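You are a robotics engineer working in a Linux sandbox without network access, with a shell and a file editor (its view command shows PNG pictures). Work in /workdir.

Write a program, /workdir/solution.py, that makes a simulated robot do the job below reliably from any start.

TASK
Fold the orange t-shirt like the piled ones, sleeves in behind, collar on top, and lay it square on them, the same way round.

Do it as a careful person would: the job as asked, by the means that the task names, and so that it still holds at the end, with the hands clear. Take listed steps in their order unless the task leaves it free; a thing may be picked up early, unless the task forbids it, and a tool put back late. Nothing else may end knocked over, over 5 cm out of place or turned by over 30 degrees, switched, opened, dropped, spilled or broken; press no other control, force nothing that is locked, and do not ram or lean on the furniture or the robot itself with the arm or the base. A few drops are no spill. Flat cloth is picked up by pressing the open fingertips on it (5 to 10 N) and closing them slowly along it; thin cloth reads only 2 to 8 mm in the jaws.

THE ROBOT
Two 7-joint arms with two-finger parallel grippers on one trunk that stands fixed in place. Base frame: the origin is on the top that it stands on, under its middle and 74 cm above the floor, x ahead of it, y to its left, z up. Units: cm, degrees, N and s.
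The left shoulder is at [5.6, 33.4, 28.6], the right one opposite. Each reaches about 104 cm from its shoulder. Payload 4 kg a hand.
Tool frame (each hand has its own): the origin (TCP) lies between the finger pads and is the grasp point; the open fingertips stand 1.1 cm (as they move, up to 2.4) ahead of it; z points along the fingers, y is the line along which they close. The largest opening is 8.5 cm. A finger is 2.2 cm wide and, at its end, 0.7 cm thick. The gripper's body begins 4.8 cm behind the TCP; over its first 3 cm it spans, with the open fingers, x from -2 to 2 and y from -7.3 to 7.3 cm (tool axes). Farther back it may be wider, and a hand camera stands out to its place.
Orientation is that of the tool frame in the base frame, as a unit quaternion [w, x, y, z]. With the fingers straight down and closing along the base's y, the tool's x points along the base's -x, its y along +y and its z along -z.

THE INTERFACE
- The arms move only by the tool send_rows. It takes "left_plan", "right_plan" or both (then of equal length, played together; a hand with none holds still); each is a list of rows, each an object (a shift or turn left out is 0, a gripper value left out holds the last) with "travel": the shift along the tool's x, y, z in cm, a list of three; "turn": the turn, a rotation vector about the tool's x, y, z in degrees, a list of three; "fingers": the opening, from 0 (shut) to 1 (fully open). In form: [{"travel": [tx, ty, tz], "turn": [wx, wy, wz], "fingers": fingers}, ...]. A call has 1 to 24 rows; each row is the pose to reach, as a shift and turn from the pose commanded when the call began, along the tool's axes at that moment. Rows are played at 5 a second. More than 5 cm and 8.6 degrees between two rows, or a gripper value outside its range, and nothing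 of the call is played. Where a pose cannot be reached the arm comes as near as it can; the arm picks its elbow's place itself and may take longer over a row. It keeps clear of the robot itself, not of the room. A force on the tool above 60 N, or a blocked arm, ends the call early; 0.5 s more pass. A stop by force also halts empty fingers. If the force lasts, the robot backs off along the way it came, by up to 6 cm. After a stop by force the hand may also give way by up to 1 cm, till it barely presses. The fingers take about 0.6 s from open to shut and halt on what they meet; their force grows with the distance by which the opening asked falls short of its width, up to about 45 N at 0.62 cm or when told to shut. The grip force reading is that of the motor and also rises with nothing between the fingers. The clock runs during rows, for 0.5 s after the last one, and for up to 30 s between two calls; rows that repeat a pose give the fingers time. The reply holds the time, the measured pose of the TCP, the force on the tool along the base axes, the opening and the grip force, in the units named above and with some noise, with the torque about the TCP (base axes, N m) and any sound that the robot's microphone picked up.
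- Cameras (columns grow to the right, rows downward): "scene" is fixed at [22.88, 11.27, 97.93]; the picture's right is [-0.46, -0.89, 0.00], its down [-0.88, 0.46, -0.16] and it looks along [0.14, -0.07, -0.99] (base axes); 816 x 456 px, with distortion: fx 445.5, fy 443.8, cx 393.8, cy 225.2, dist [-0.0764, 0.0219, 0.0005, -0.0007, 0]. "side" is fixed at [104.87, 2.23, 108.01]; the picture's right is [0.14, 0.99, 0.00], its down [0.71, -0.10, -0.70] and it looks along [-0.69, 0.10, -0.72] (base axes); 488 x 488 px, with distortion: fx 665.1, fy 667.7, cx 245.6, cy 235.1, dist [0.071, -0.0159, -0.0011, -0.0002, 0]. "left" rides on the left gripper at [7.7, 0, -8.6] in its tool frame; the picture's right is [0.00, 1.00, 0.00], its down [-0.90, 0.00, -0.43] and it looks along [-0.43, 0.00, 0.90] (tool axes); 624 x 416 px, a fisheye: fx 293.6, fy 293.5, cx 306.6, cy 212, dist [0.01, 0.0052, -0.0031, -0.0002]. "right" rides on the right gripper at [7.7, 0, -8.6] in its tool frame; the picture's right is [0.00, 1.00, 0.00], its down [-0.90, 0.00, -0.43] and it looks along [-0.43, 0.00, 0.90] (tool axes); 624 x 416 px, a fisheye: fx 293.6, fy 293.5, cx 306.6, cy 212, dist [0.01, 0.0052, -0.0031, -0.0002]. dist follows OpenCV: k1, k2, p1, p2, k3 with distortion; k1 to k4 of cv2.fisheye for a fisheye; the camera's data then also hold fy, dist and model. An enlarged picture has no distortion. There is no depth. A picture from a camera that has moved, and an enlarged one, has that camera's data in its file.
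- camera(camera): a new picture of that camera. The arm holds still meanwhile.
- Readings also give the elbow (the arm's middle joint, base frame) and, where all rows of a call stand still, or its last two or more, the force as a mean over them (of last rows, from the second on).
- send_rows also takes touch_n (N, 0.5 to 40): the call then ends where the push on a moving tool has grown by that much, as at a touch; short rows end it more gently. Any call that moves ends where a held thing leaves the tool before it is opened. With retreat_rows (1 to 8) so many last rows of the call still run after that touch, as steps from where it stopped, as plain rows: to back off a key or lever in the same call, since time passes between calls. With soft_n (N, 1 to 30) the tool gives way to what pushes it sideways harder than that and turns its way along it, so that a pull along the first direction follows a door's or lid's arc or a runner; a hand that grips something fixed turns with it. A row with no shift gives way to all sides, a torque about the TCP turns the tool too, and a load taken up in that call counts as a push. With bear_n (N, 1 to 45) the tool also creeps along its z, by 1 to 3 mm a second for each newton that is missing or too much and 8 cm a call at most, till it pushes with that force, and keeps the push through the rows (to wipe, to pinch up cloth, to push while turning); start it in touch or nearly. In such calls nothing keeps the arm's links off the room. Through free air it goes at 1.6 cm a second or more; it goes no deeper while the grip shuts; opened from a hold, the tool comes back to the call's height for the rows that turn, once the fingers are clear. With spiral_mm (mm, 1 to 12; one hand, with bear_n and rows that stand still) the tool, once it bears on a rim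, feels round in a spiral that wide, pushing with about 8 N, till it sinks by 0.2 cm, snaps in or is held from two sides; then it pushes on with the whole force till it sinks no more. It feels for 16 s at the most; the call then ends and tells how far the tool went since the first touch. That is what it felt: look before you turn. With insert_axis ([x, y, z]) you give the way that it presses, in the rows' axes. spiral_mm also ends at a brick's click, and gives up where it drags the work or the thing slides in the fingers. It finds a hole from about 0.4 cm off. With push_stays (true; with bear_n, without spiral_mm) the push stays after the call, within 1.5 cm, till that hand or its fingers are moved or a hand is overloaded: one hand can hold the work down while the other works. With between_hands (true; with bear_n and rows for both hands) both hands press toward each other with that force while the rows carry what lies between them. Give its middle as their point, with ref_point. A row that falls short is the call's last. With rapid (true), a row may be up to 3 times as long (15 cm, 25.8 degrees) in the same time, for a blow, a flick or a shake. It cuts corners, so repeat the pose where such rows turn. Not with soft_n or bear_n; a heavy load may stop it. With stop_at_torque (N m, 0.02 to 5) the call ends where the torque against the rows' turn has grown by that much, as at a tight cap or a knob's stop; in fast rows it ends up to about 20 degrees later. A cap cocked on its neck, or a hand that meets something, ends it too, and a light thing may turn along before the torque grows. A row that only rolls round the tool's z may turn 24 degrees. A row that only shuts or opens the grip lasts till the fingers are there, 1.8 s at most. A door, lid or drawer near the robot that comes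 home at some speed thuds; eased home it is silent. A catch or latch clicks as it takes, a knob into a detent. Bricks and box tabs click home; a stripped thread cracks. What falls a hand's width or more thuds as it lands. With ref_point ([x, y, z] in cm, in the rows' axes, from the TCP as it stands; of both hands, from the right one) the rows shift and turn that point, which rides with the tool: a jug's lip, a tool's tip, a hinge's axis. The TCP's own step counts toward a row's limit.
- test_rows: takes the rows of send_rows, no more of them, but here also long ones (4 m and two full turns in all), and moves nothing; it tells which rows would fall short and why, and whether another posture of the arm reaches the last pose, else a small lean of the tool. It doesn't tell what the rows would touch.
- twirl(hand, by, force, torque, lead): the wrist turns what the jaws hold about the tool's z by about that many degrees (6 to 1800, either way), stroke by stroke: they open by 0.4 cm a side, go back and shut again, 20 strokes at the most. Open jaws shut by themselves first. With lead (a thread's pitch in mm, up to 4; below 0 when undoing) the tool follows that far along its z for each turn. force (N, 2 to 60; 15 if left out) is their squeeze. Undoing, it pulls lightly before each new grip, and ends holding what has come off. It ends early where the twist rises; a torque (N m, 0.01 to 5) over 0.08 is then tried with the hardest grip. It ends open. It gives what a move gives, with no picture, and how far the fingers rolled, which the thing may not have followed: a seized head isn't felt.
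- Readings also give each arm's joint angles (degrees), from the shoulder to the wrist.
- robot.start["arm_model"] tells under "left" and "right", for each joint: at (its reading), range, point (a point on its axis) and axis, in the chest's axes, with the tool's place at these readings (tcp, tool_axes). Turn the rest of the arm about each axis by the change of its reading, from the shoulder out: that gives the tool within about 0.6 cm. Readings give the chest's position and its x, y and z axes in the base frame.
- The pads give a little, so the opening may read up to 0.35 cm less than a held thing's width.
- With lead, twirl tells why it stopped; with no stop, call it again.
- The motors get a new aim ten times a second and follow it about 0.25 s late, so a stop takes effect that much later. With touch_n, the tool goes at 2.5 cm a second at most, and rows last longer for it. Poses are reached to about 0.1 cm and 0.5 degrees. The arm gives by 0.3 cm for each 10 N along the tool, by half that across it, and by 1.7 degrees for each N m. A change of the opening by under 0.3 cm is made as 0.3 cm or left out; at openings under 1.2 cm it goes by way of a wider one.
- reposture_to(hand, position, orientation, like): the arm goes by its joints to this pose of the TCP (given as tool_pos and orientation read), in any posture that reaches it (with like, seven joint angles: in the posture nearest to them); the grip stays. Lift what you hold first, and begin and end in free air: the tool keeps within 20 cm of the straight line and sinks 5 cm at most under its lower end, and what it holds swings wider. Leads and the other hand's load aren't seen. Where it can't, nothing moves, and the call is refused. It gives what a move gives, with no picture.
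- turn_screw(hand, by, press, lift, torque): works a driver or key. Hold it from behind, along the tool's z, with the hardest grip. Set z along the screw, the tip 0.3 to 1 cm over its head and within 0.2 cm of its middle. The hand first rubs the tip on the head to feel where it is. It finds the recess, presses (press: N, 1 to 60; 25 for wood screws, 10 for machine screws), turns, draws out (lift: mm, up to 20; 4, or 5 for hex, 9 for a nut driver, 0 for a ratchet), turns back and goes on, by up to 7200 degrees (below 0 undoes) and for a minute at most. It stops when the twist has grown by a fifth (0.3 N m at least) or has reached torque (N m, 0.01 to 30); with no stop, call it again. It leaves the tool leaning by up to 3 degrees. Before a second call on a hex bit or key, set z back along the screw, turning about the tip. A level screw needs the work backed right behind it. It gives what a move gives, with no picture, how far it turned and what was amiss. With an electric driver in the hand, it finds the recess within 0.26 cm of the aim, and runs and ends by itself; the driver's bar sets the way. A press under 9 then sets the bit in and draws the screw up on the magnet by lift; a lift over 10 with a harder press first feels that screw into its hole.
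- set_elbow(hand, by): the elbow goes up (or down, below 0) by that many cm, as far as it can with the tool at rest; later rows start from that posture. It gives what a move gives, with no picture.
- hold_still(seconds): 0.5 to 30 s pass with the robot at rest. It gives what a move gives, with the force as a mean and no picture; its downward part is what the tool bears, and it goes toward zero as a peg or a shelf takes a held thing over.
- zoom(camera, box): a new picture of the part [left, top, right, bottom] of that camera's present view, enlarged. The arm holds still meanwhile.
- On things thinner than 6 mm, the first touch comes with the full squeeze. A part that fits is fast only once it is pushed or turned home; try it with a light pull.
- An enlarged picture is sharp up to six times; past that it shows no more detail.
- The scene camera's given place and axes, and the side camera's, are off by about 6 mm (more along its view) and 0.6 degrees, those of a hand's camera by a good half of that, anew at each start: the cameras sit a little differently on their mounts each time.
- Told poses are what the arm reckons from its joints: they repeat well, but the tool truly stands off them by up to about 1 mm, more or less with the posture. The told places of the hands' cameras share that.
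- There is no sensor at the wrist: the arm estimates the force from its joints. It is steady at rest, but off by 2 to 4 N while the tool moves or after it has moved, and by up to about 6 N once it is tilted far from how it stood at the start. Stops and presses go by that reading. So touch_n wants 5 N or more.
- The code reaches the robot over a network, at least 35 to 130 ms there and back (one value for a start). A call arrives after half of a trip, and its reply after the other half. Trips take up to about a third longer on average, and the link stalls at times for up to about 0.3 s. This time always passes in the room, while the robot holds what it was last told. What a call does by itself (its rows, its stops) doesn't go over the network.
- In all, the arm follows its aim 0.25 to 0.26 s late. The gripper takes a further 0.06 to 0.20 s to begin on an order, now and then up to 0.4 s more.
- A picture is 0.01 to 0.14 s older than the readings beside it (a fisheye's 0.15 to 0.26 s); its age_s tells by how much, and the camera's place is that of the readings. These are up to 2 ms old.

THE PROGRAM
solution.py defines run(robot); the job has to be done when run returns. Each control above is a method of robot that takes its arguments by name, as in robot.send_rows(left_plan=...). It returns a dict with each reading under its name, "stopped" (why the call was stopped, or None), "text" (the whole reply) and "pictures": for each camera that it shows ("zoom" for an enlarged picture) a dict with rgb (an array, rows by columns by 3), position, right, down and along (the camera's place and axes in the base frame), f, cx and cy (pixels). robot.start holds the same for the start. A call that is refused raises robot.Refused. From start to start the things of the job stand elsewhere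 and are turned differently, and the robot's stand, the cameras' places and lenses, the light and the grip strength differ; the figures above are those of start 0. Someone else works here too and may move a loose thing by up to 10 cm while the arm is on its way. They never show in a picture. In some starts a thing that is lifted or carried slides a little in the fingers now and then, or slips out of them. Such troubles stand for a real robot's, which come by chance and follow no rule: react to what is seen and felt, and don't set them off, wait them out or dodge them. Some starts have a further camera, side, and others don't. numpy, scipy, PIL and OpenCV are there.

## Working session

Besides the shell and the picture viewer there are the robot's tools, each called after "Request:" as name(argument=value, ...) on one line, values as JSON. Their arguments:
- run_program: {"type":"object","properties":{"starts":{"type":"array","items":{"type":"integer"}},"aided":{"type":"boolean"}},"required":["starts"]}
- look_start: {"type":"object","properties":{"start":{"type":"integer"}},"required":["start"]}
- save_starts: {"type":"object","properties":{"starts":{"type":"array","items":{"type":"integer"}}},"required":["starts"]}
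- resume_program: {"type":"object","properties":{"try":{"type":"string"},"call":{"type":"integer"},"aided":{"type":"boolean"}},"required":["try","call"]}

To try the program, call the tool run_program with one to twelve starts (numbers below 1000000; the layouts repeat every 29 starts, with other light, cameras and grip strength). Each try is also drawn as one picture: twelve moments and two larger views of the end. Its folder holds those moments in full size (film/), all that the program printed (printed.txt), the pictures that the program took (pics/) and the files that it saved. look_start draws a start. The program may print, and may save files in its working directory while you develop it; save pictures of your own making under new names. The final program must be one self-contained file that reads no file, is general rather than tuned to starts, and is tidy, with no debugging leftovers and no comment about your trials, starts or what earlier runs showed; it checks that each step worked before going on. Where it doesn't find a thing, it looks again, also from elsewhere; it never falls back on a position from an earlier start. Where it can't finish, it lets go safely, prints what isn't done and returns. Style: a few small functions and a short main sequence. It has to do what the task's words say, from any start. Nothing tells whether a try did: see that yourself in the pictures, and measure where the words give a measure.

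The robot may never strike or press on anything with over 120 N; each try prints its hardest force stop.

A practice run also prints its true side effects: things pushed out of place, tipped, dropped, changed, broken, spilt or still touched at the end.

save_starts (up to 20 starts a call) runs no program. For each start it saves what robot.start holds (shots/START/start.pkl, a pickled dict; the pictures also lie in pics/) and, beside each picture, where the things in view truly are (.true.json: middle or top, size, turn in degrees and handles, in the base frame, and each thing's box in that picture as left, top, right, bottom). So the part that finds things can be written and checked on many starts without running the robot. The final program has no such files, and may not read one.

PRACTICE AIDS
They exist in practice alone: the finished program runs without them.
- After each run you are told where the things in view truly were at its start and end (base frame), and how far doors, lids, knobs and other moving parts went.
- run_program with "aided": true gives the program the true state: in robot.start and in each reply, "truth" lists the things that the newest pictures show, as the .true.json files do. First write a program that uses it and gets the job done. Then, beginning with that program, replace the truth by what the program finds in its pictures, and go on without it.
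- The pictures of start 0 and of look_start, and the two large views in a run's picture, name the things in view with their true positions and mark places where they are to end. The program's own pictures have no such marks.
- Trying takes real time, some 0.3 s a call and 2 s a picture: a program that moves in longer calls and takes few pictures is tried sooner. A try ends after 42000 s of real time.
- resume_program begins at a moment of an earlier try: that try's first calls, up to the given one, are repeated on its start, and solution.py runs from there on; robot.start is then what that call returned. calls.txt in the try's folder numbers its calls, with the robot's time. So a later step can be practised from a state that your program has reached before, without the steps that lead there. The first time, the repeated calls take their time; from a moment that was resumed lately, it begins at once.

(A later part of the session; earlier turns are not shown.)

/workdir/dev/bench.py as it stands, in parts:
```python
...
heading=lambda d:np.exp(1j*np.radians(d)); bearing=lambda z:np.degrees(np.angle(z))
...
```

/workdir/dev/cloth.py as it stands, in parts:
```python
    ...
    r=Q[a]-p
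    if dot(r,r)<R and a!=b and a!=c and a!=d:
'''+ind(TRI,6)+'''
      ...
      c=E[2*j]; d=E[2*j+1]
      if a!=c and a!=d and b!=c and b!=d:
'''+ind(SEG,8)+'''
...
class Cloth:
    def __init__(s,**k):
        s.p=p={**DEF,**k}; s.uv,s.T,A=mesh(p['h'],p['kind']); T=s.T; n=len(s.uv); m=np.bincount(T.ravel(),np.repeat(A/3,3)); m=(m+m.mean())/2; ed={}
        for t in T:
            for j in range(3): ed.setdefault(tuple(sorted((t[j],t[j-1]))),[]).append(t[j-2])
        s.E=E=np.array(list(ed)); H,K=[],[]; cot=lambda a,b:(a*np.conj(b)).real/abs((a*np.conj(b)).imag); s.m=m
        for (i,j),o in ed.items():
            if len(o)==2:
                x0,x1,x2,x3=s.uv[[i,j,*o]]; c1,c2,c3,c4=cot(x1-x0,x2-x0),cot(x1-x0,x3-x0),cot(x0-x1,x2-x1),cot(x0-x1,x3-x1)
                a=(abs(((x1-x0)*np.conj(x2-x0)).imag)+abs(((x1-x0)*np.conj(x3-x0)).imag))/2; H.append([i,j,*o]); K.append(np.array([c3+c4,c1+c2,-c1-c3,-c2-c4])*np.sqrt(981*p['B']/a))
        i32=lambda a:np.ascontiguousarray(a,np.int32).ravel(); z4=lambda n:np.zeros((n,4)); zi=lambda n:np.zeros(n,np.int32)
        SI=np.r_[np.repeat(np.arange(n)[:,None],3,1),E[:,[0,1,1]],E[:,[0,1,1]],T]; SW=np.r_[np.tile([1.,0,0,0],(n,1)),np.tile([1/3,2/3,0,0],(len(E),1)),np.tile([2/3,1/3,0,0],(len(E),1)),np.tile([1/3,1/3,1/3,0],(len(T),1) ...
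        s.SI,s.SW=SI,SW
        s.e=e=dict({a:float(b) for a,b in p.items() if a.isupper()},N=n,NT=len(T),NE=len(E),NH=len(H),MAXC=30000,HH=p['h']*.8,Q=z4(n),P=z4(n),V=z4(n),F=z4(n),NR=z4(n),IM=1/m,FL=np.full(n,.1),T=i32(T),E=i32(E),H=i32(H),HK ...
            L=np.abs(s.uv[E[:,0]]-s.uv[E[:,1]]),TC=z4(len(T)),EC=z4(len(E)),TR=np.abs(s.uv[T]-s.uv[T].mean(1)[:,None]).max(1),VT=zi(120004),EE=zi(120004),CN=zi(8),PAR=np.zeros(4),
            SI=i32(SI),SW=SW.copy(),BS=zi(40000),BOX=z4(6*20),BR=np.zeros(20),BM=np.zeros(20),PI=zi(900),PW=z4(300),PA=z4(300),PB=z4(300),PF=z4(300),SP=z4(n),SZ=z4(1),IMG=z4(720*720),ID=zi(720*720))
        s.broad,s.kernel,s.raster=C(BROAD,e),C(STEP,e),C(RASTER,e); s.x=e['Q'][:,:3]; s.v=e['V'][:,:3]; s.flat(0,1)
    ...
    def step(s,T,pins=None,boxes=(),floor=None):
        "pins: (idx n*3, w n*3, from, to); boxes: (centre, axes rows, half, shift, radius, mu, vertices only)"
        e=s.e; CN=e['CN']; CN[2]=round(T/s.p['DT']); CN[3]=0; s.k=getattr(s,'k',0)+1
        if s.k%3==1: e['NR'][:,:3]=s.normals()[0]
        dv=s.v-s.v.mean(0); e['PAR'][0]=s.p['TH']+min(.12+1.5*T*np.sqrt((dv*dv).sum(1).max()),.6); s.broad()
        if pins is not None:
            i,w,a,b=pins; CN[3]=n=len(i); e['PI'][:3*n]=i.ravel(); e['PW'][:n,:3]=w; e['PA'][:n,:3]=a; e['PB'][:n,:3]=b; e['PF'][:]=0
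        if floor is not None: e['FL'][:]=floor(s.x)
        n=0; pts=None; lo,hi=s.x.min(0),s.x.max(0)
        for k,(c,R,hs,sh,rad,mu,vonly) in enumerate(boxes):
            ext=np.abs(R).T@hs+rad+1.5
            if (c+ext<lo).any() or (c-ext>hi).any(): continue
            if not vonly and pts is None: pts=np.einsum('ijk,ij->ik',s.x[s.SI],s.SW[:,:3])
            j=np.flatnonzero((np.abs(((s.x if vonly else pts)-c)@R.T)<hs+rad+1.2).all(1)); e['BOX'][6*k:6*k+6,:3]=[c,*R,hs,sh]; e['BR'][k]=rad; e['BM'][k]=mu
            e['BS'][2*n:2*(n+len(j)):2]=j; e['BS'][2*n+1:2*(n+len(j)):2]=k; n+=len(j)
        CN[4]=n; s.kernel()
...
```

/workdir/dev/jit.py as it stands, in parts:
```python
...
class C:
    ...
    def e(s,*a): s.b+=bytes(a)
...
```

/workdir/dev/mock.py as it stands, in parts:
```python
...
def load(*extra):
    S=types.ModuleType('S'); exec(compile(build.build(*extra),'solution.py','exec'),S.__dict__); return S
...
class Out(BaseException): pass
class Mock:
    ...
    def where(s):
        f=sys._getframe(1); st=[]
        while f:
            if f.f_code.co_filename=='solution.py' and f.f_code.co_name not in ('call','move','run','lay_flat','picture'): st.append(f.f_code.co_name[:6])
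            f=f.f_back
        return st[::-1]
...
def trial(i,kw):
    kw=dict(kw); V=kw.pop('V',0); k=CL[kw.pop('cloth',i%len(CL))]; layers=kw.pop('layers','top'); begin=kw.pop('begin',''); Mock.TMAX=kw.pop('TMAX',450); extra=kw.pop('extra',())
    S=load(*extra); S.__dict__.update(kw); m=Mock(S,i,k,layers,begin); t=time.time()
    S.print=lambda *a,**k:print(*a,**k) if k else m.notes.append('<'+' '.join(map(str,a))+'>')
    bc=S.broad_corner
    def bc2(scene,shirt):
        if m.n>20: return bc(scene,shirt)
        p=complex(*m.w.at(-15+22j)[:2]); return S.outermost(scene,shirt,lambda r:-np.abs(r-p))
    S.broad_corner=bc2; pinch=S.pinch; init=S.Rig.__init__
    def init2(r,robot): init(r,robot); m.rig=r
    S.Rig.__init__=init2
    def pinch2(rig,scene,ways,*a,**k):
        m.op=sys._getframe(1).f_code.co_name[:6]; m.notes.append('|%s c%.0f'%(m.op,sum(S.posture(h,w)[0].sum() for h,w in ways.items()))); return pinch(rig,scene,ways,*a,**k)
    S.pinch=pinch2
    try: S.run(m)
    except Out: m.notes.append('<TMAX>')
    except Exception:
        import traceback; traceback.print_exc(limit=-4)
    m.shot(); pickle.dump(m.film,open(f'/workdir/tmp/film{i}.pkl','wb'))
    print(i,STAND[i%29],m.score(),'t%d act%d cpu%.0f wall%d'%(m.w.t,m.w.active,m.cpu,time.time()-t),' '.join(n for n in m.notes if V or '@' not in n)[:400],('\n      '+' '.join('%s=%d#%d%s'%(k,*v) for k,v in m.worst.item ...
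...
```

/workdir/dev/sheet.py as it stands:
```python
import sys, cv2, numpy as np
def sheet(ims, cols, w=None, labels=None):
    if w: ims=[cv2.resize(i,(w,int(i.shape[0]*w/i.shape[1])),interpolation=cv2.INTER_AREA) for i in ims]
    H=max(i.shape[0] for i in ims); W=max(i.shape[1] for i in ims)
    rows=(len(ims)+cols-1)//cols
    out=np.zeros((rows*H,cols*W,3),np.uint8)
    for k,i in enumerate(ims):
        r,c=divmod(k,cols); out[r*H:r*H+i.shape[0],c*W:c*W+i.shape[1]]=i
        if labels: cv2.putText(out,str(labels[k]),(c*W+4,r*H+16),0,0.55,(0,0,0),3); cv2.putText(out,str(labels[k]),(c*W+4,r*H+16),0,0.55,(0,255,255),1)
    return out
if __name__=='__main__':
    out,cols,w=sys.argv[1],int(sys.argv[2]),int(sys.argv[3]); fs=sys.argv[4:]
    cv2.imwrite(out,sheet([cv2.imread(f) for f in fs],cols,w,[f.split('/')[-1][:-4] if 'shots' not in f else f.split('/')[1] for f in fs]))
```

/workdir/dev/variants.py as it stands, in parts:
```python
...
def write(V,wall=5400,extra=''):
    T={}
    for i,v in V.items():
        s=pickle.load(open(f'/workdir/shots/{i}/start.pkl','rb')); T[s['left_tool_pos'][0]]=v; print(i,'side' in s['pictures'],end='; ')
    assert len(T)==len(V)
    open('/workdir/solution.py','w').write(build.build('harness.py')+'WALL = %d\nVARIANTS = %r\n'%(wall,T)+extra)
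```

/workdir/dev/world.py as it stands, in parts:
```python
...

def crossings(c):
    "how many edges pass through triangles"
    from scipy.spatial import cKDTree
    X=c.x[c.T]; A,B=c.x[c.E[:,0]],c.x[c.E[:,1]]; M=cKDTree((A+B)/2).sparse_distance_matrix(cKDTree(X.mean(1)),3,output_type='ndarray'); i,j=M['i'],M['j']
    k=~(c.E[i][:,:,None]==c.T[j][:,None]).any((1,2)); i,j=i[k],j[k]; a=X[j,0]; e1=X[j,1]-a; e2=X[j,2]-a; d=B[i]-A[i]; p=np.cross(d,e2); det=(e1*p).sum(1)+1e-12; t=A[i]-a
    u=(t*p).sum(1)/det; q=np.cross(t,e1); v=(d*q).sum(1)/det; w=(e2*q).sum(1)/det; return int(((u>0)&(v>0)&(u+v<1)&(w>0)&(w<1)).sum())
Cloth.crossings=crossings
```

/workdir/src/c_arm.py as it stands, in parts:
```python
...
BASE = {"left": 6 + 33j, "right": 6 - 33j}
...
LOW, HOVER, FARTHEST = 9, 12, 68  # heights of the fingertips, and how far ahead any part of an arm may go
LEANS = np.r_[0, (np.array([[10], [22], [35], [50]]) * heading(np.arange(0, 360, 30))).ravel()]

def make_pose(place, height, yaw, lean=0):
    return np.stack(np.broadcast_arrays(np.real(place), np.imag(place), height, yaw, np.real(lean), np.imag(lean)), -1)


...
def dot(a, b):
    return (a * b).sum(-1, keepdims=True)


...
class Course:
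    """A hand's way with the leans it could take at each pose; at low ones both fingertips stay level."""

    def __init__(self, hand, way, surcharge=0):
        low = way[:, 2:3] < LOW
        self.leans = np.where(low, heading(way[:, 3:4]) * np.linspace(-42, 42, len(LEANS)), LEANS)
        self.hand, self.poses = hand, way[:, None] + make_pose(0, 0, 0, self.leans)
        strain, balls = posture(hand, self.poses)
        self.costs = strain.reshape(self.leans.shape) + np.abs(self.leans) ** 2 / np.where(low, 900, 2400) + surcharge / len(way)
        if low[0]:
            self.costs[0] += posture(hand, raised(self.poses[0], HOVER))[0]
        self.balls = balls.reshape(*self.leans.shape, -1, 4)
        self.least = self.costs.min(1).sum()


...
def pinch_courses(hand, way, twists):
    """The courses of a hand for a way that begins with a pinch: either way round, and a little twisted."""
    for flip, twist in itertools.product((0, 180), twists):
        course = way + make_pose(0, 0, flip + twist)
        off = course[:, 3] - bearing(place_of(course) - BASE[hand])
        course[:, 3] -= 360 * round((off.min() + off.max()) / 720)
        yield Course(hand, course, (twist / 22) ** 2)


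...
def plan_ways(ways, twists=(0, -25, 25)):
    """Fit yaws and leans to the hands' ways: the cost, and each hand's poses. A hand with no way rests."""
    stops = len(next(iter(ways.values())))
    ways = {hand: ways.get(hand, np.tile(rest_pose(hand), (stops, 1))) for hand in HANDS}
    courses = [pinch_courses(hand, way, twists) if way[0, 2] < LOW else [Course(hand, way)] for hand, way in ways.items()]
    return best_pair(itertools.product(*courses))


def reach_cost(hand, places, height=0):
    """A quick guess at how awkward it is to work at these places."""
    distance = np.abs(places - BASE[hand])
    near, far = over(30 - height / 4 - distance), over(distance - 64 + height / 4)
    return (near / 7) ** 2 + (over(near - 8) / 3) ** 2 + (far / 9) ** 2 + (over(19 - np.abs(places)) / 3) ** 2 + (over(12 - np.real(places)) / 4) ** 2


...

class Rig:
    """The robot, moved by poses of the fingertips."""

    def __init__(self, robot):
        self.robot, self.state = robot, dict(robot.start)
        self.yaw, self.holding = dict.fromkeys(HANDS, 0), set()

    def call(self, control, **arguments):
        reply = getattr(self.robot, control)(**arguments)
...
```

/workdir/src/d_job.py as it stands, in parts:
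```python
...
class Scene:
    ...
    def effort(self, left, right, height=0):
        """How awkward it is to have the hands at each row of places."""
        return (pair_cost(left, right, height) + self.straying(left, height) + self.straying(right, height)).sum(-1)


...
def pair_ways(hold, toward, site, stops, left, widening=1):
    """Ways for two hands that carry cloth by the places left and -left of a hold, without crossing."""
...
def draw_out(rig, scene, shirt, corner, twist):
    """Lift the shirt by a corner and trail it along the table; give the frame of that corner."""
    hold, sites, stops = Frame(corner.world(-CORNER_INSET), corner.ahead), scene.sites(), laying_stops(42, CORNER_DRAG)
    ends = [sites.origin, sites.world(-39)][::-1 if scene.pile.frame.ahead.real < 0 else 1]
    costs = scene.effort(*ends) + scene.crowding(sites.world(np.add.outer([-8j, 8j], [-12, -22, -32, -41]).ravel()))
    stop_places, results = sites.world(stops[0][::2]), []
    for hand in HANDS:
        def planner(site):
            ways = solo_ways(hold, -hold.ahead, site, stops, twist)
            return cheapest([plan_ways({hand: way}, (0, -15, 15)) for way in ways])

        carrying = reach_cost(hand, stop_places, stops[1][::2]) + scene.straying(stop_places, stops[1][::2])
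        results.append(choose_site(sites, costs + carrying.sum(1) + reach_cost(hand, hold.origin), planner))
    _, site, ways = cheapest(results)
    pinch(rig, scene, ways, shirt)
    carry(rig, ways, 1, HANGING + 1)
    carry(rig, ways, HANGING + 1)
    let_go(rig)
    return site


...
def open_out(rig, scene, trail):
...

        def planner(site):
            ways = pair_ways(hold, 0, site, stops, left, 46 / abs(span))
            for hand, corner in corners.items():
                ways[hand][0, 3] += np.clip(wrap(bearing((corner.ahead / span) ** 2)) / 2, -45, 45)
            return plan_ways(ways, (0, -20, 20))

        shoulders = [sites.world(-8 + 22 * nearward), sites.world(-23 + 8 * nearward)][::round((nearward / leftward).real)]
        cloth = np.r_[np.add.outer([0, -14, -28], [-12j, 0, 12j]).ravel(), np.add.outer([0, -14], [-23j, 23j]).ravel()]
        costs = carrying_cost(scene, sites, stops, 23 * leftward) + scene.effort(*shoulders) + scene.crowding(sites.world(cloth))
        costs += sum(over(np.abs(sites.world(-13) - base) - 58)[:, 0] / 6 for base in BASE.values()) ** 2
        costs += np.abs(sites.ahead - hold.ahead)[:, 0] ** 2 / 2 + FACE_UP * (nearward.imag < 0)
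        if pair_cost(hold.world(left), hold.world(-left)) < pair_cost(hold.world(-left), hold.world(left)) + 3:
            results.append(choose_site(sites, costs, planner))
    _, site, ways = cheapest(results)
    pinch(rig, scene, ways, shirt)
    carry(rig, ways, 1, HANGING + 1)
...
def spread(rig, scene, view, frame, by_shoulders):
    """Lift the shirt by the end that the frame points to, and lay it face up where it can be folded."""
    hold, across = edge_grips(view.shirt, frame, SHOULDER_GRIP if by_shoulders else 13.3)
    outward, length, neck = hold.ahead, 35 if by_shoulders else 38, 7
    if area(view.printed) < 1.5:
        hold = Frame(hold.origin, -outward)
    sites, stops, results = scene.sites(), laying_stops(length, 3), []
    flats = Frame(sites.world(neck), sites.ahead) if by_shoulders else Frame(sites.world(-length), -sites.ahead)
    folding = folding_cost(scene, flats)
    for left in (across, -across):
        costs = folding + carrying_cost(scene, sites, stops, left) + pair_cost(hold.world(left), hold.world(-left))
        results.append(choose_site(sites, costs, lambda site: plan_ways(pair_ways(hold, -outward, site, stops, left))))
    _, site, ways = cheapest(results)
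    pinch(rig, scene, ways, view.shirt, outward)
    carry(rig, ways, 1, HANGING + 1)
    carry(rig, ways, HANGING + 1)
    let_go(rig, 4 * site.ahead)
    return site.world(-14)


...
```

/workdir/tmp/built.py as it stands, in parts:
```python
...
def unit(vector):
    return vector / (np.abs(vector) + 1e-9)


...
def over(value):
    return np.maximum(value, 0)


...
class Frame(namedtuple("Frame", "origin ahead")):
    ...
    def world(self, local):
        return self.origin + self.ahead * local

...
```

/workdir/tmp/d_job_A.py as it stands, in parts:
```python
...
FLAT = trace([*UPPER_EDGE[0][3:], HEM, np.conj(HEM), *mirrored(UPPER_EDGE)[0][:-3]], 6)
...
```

View /workdir/tmp/a.png

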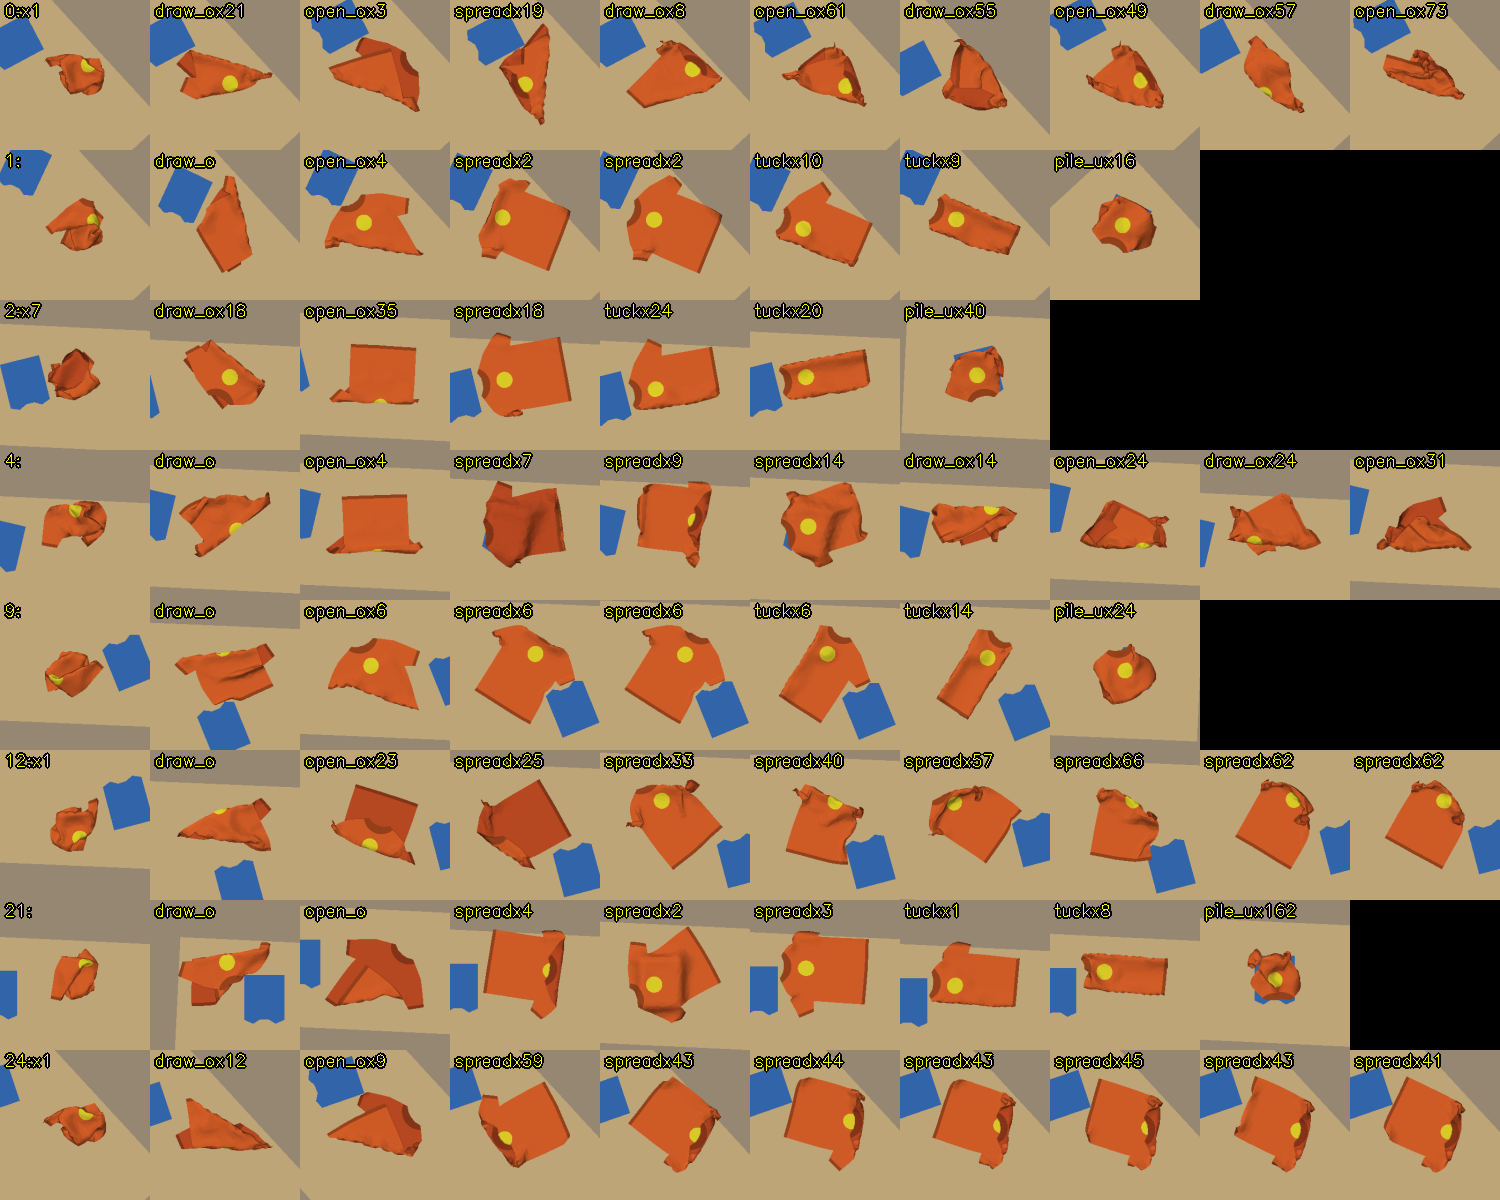

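```bash
cd /workdir; python3 - <<'EOF'
s=open('dev/cloth.py').read()
s=s.replace("if dot(r,r)<R and a!=b and a!=c and a!=d:","if dot(r,r)<R and a!=b and a!=c and a!=d and GH[a]*(GH[b]+GH[c]+GH[d])==0:")
s=s.replace("if a!=c and a!=d and b!=c and b!=d:","if a!=c and a!=d and b!=c and b!=d and (GH[a]+GH[b])*(GH[c]+GH[d])==0:")
s=s.replace("CN=zi(8),","CN=zi(8),GH=zi(n),")
s=s.replace("        dv=s.v-s.v.mean(0);","""        if s.k%6==0:
            e['GH'][:]=0
            if s.x[:,2].max()>12: e['GH'][s.crossings(True)]=1; e['GH'][s.x[:,2]<6]=0
        dv=s.v-s.v.mean(0);""")
open('dev/cloth.py','w').write(s)
s=open('dev/world.py').read()
s=s.replace("def crossings(c):","def crossings(c,which=False):").replace("return int(((u>0)&(v>0)&(u+v<1)&(w>0)&(w<1)).sum())","m=(u>0)&(v>0)&(u+v<1)&(w>0)&(w<1); return np.r_[c.E[i[m]].ravel(),c.T[j[m]].ravel()] if which else int(m.sum())")
open('dev/world.py','w').write(s)
s=open('src/c_arm.py').read()
s=s.replace("np.array([[10], [22], [35], [50]])","np.array([[10], [22], [35], [50], [68]])")
s=s.replace('''at each pose; at low ones both fingertips stay level."""''','''at each pose; for a pinch both fingertips stay level."""''')
s=s.replace('''        self.leans = np.where(low, heading(way[:, 3:4]) * np.linspace(-42, 42, len(LEANS)), LEANS)
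''','''        self.leans = np.tile(LEANS, (len(way), 1))
        if low[0]:
            self.leans[0] = heading(way[0, 3]) * np.linspace(-42, 42, len(LEANS))
''')
open('src/c_arm.py','w').write(s)
EOF
cat > tmp/t1.py <<'EOF'
import sys; sys.path.insert(0,'/workdir/dev')
from mock import *
S=load(); S.FARTHEST=200
D=np.arange(10,104,6); print('   ',*['%4d'%d for d in D])
for z in (1,10,20,30,40,46):
    r=[]
    for d in D:
        r.append(min(S.Course('left',S.make_pose(np.full(2,S.BASE['left']+d),np.array([20,z]),y)).costs[1].min() for y in (0,90)))
    print('%3d'%z,*['%4.1f'%min(v,99) for v in r]); print('  h',*['%4.1f'%S.reach_cost('left',S.BASE['left']+d,z) for d in D])
for y in (0,45,70,90): print('p%d'%y,*['%4.1f'%min(99,S.Course('left',S.make_pose(np.full(2,S.BASE['left']+d),np.array([0,20]),y)).costs[0].min()) for d in D])
EOF
python3 tmp/t1.py
```

```text
      10   16   22   28   34   40   46   52   58   64   70   76   82   88   94  100
  1  1.5  1.2  0.5  0.1  0.1  0.0  0.0  0.0  0.0  0.0  0.1  0.5  1.4  2.1 16.2 47.2
  h 23.3  7.5  1.2  0.1  0.0  0.0  0.0  0.0  0.0  0.0  0.5  1.9  4.1  7.3 11.3 16.2
 10  0.5  0.2  0.0  0.0  0.0  0.0  0.0  0.0  0.0  0.0  0.0  0.2  0.5  1.0  3.4 26.9
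  h 16.3  4.1  0.6  0.0  0.0  0.0  0.0  0.0  0.0  0.1  0.9  2.6  5.2  8.7 13.0 18.3
 20  0.2  0.0  0.0  0.0  0.0  0.0  0.0  0.0  0.0  0.0  0.2  0.2  0.5  1.1  3.0 35.9
  h 10.0  1.8  0.2  0.0  0.0  0.0  0.0  0.0  0.0  0.3  1.5  3.6  6.5 10.4 15.1 20.8
 30  0.2  0.0  0.0  0.0  0.0  0.0  0.0  0.0  0.0  0.0  0.2  0.5  1.0  1.0  7.4 15.3
  h  5.4  0.9  0.0  0.0  0.0  0.0  0.0  0.0  0.0  0.7  2.2  4.7  8.0 12.2 17.4 23.4
 40  7.8  0.5  0.0  0.0  0.0  0.0  0.0  0.0  0.2  0.2  0.5  1.0  1.0  1.9  7.7 27.5
  h  2.5  0.3  0.0  0.0  0.0  0.0  0.0  0.0  0.2  1.2  3.2  6.0  9.7 14.3 19.8 26.1
 46 28.5  9.1  0.8  0.0  0.0  0.0  0.0  0.1  0.2  0.5  0.5  1.0  1.3  5.3  5.1 54.3
  h  1.5  0.1  0.0  0.0  0.0  0.0  0.0  0.0  0.4  1.6  3.8  6.8 10.7 15.6 21.3 27.9
p0  1.5  0.6  0.2  0.1  0.0  0.0  0.0  0.0  0.0  0.0  0.1  0.3  0.9  1.8 33.0 99.0
p45  3.0  0.9  0.3  0.1  0.0  0.0  0.0  0.0  0.0  0.0  0.1  0.7  2.3 78.5 99.0 99.0
p70 10.6  1.5  0.6  0.3  0.1  0.0  0.0  0.0  0.0  0.0  0.6 30.9 99.0 99.0 99.0 99.0
p90 45.3 10.3  1.5  0.4  0.2  0.0  0.0  0.0  0.0  0.0 20.6 99.0 99.0 99.0 99.0 99.0
```

```bash
cd /workdir; python3 - <<'EOF'
s=open('src/c_arm.py').read()
a=s.index('def reach_cost'); b=s.index('class Rig')
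s=s[:a]+'''def reach_cost(hand, places):
    """A quick guess at how awkward it is to work at these places."""
    distance = np.abs(places - BASE[hand])
    excess = [(30 - distance) / 9, (20 - distance) / 3, (distance - 63) / 10, (distance - 86) / 2,
              (19 - np.abs(places)) / 3, (12 - np.real(places)) / 4]
    return (over(np.array(excess)) ** 2).sum(0)


def pair_cost(left, right):
    """A quick guess at how awkward it is to have the hands at these places together."""
    apart = []
    for sign, hand, own, other in ((-1, "left", left, right), (1, "right", right, left)):
        seen = (other - BASE[hand]) * np.conj(unit(own - BASE[hand]))
        apart.append(np.where(seen.real < np.abs(own - BASE[hand]), sign * seen.imag, np.abs(own - other)))
    return reach_cost("left", left) + reach_cost("right", right) + (over(15 - np.minimum(*apart)) / 5) ** 2


'''+s[b:]
s=s.replace('(twist / 22) ** 2','abs(twist) / 18')
open('src/c_arm.py','w').write(s)
s=open('src/d_job.py').read()
s=s.replace('pair_cost(left, right, height)','pair_cost(left, right)').replace('reach_cost(hand, stop_places, stops[1][::2])','reach_cost(hand, stop_places)')
s=s.replace('''np.r_[np.add.outer([0, -14, -28], [-12j, 0, 12j]).ravel(), np.add.outer([0, -14], [-23j, 23j]).ravel()]''','''np.add.outer([0, -15, -30], [-20j, -7j, 7j, 20j]).ravel()''')
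s=s.replace('''plan_ways(pair_ways(hold, -outward, site, stops, left))))''','''plan_ways(pair_ways(hold, -outward, site, stops, left), (0, -25, 25, -55, 55))))''')
open('src/d_job.py','w').write(s)
s=open('dev/mock.py').read()
s=s.replace("""m.notes.append('|%s c%.0f'%(m.op,sum""","""m.notes.append('|%s %.0f/%.0f'%(m.op,m.cost,sum""")
s=s.replace("    S.pinch=pinch2\n","""    S.pinch=pinch2; ch=S.cheapest
    def ch2(r): r=ch(r); m.cost=r[0]; return r
    S.cheapest=ch2
    if kw.get('STOP'):
        def stop(*a): m.notes.append('<FLAT>'); raise Out()
        setattr(S,kw['STOP'],stop)
""")
open('dev/mock.py','w').write(s)
EOF
rm tmp/heap_*; time python3 dev/mock.py $(seq 0 13) cols=8 TMAX=230 "STOP='tuck_sides'"
```

```text
1 A BAD z-0.9 L43.9 W43.1 s11.5 e[17.2,3.7,43.1,-19.0] top0.45 t94 act46 cpu2 wall16 |draw_o 5/0 |open_o 15/0 |spread 13/0 <FLAT> <TMAX> 
2 B BAD z-4.0 L47.7 W42.3 s15.5 e[12.8,12.0,43.5,-20.1] top0.45 t97 act49 cpu2 wall16 |draw_o 1/0 |open_o 13/1 |spread 36/11 <FLAT> <TMAX> 
      s:open_o/carry=9#29r[12,-46,1,-100,0,22] s:spread/carry=10#40r[19,-29,44,54,0,0]
0 A BAD z0.7 L41.5 W40.0 s22.2 e[14.7,3.9,32.5,-11.5] top0.06 t230 act121 cpu5 wall43 |draw_o 4/0 |open_o 18/1 |draw_o 10/0 |open_o 18/1 |draw_o 6/0 |open_o 18/1 |draw_o 3/0 |open_o 17/1 |draw_o 10/1 <TMAX> 
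4 B BAD z-1.6 L44.3 W42.4 s15.1 e[-0.2,21.6,44.4,-20.9] top0.46 t123 act59 cpu3 wall13 |draw_o 3/0 |open_o 13/0 |spread 27/0 |spread 25/0 <FLAT> <TMAX> 
3 A BAD z-3.9 L44.4 W43.9 s16.0 e[7.2,14.3,45.4,-20.3] top0.46 t97 act45 cpu2 wall24 |draw_o 3/0 |open_o 6/0 |spread 14/0 <FLAT> <TMAX> 
5 B BAD z-2.5 L47.6 W41.6 s14.9 e[19.1,5.6,43.1,-20.4] top0.46 t132 act65 cpu3 wall25 |draw_o 1/0 |open_o 14/0 |spread 21/2 |spread 12/0 <FLAT> <TMAX> 
6 B BAD z-2.3 L43.2 W44.5 s16.3 e[19.0,1.3,48.7,-23.0] top0.48 t149 act92 cpu3 wall37 |draw_o 1/0 |open_o 14/0 |draw_o 3/0 |open_o 15/0 |spread 15/0 <FLAT> <TMAX> 
      s:open_o/carry=65#29r[13,-41,1,-100,0,22] s:open_o/let_go/glide=27#30r[13,-41,1,-100,1,28]
7 A BAD z-0.3 L42.9 W43.0 s12.3 e[11.5,8.4,43.0,-19.0] top0.46 t139 act72 cpu3 wall22 |draw_o 1/0 |open_o 8/0 |spread 15/0 |spread 17/0 |spread 14/0 <FLAT> <TMAX> 
8 A BAD z-3.4 L43.2 W43.8 s12.1 e[-0.3,20.6,43.9,-19.0] top0.46 t93 act45 cpu2 wall13 |draw_o 4/0 |open_o 9/0 |spread 19/0 <FLAT> <TMAX> 
10 A BAD z-3.4 L47.5 W46.3 s16.0 e[-6.8,31.4,40.6,-13.2] top0.46 t227 act127 cpu5 wall26 |draw_o 3/0 |open_o 7/0 |draw_o 7/2 |open_o 7/0 |spread 29/0 |spread 26/0 |spread 27/0 |spread 26/0 <FLAT> <TMAX> 
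9 C BAD z-2.3 L46.4 W47.0 s15.7 e[35.8,-12.3,34.2,-6.1] top0.46 t145 act73 cpu4 wall36 |draw_o 1/0 |open_o 2/0 |spread 19/1 |spread 10/0 |spread 14/3 <FLAT> <TMAX> 
      s:look_f/look_a/travel=8#7l[16,21,46,-49,1,-2] s:draw_o/pinch/travel=8#9l[17,22,46,-47,2,-1] w:spread/carry=71#64left
11 A BAD z-68.9 L32.4 W27.1 s4.5 e[-46.5,56.1,35.3,-27.1] top0.52 t146 act46 cpu3 wall20 |draw_o 2/0 |open_o 8/0 |spread 25/0 <the shirt is not in the fingers> <the shirt is nowhere to be seen> <the shirt is nowhere to be seen> <the shirt is nowhere to be seen> 
      s:look_f/look_a/travel=16#51l[19,35,46,18,5,1]
12 C BAD z-2.0 L43.8 W46.1 s16.5 e[33.8,-13.0,41.0,-13.8] top0.48 t143 act75 cpu4 wall23 |draw_o 1/0 |open_o 1/1 |spread 18/0 |spread 11/0 |spread 12/1 <FLAT> <TMAX> 
13 A BAD z-2.3 L45.8 W43.7 s10.5 e[5.9,17.0,43.8,-19.0] top0.47 t97 act46 cpu2 wall15 |draw_o 3/0 |open_o 15/0 |spread 15/0 <FLAT> <TMAX> 
real	3m16.552s
user	6m14.015s
sys	0m4.616s
```

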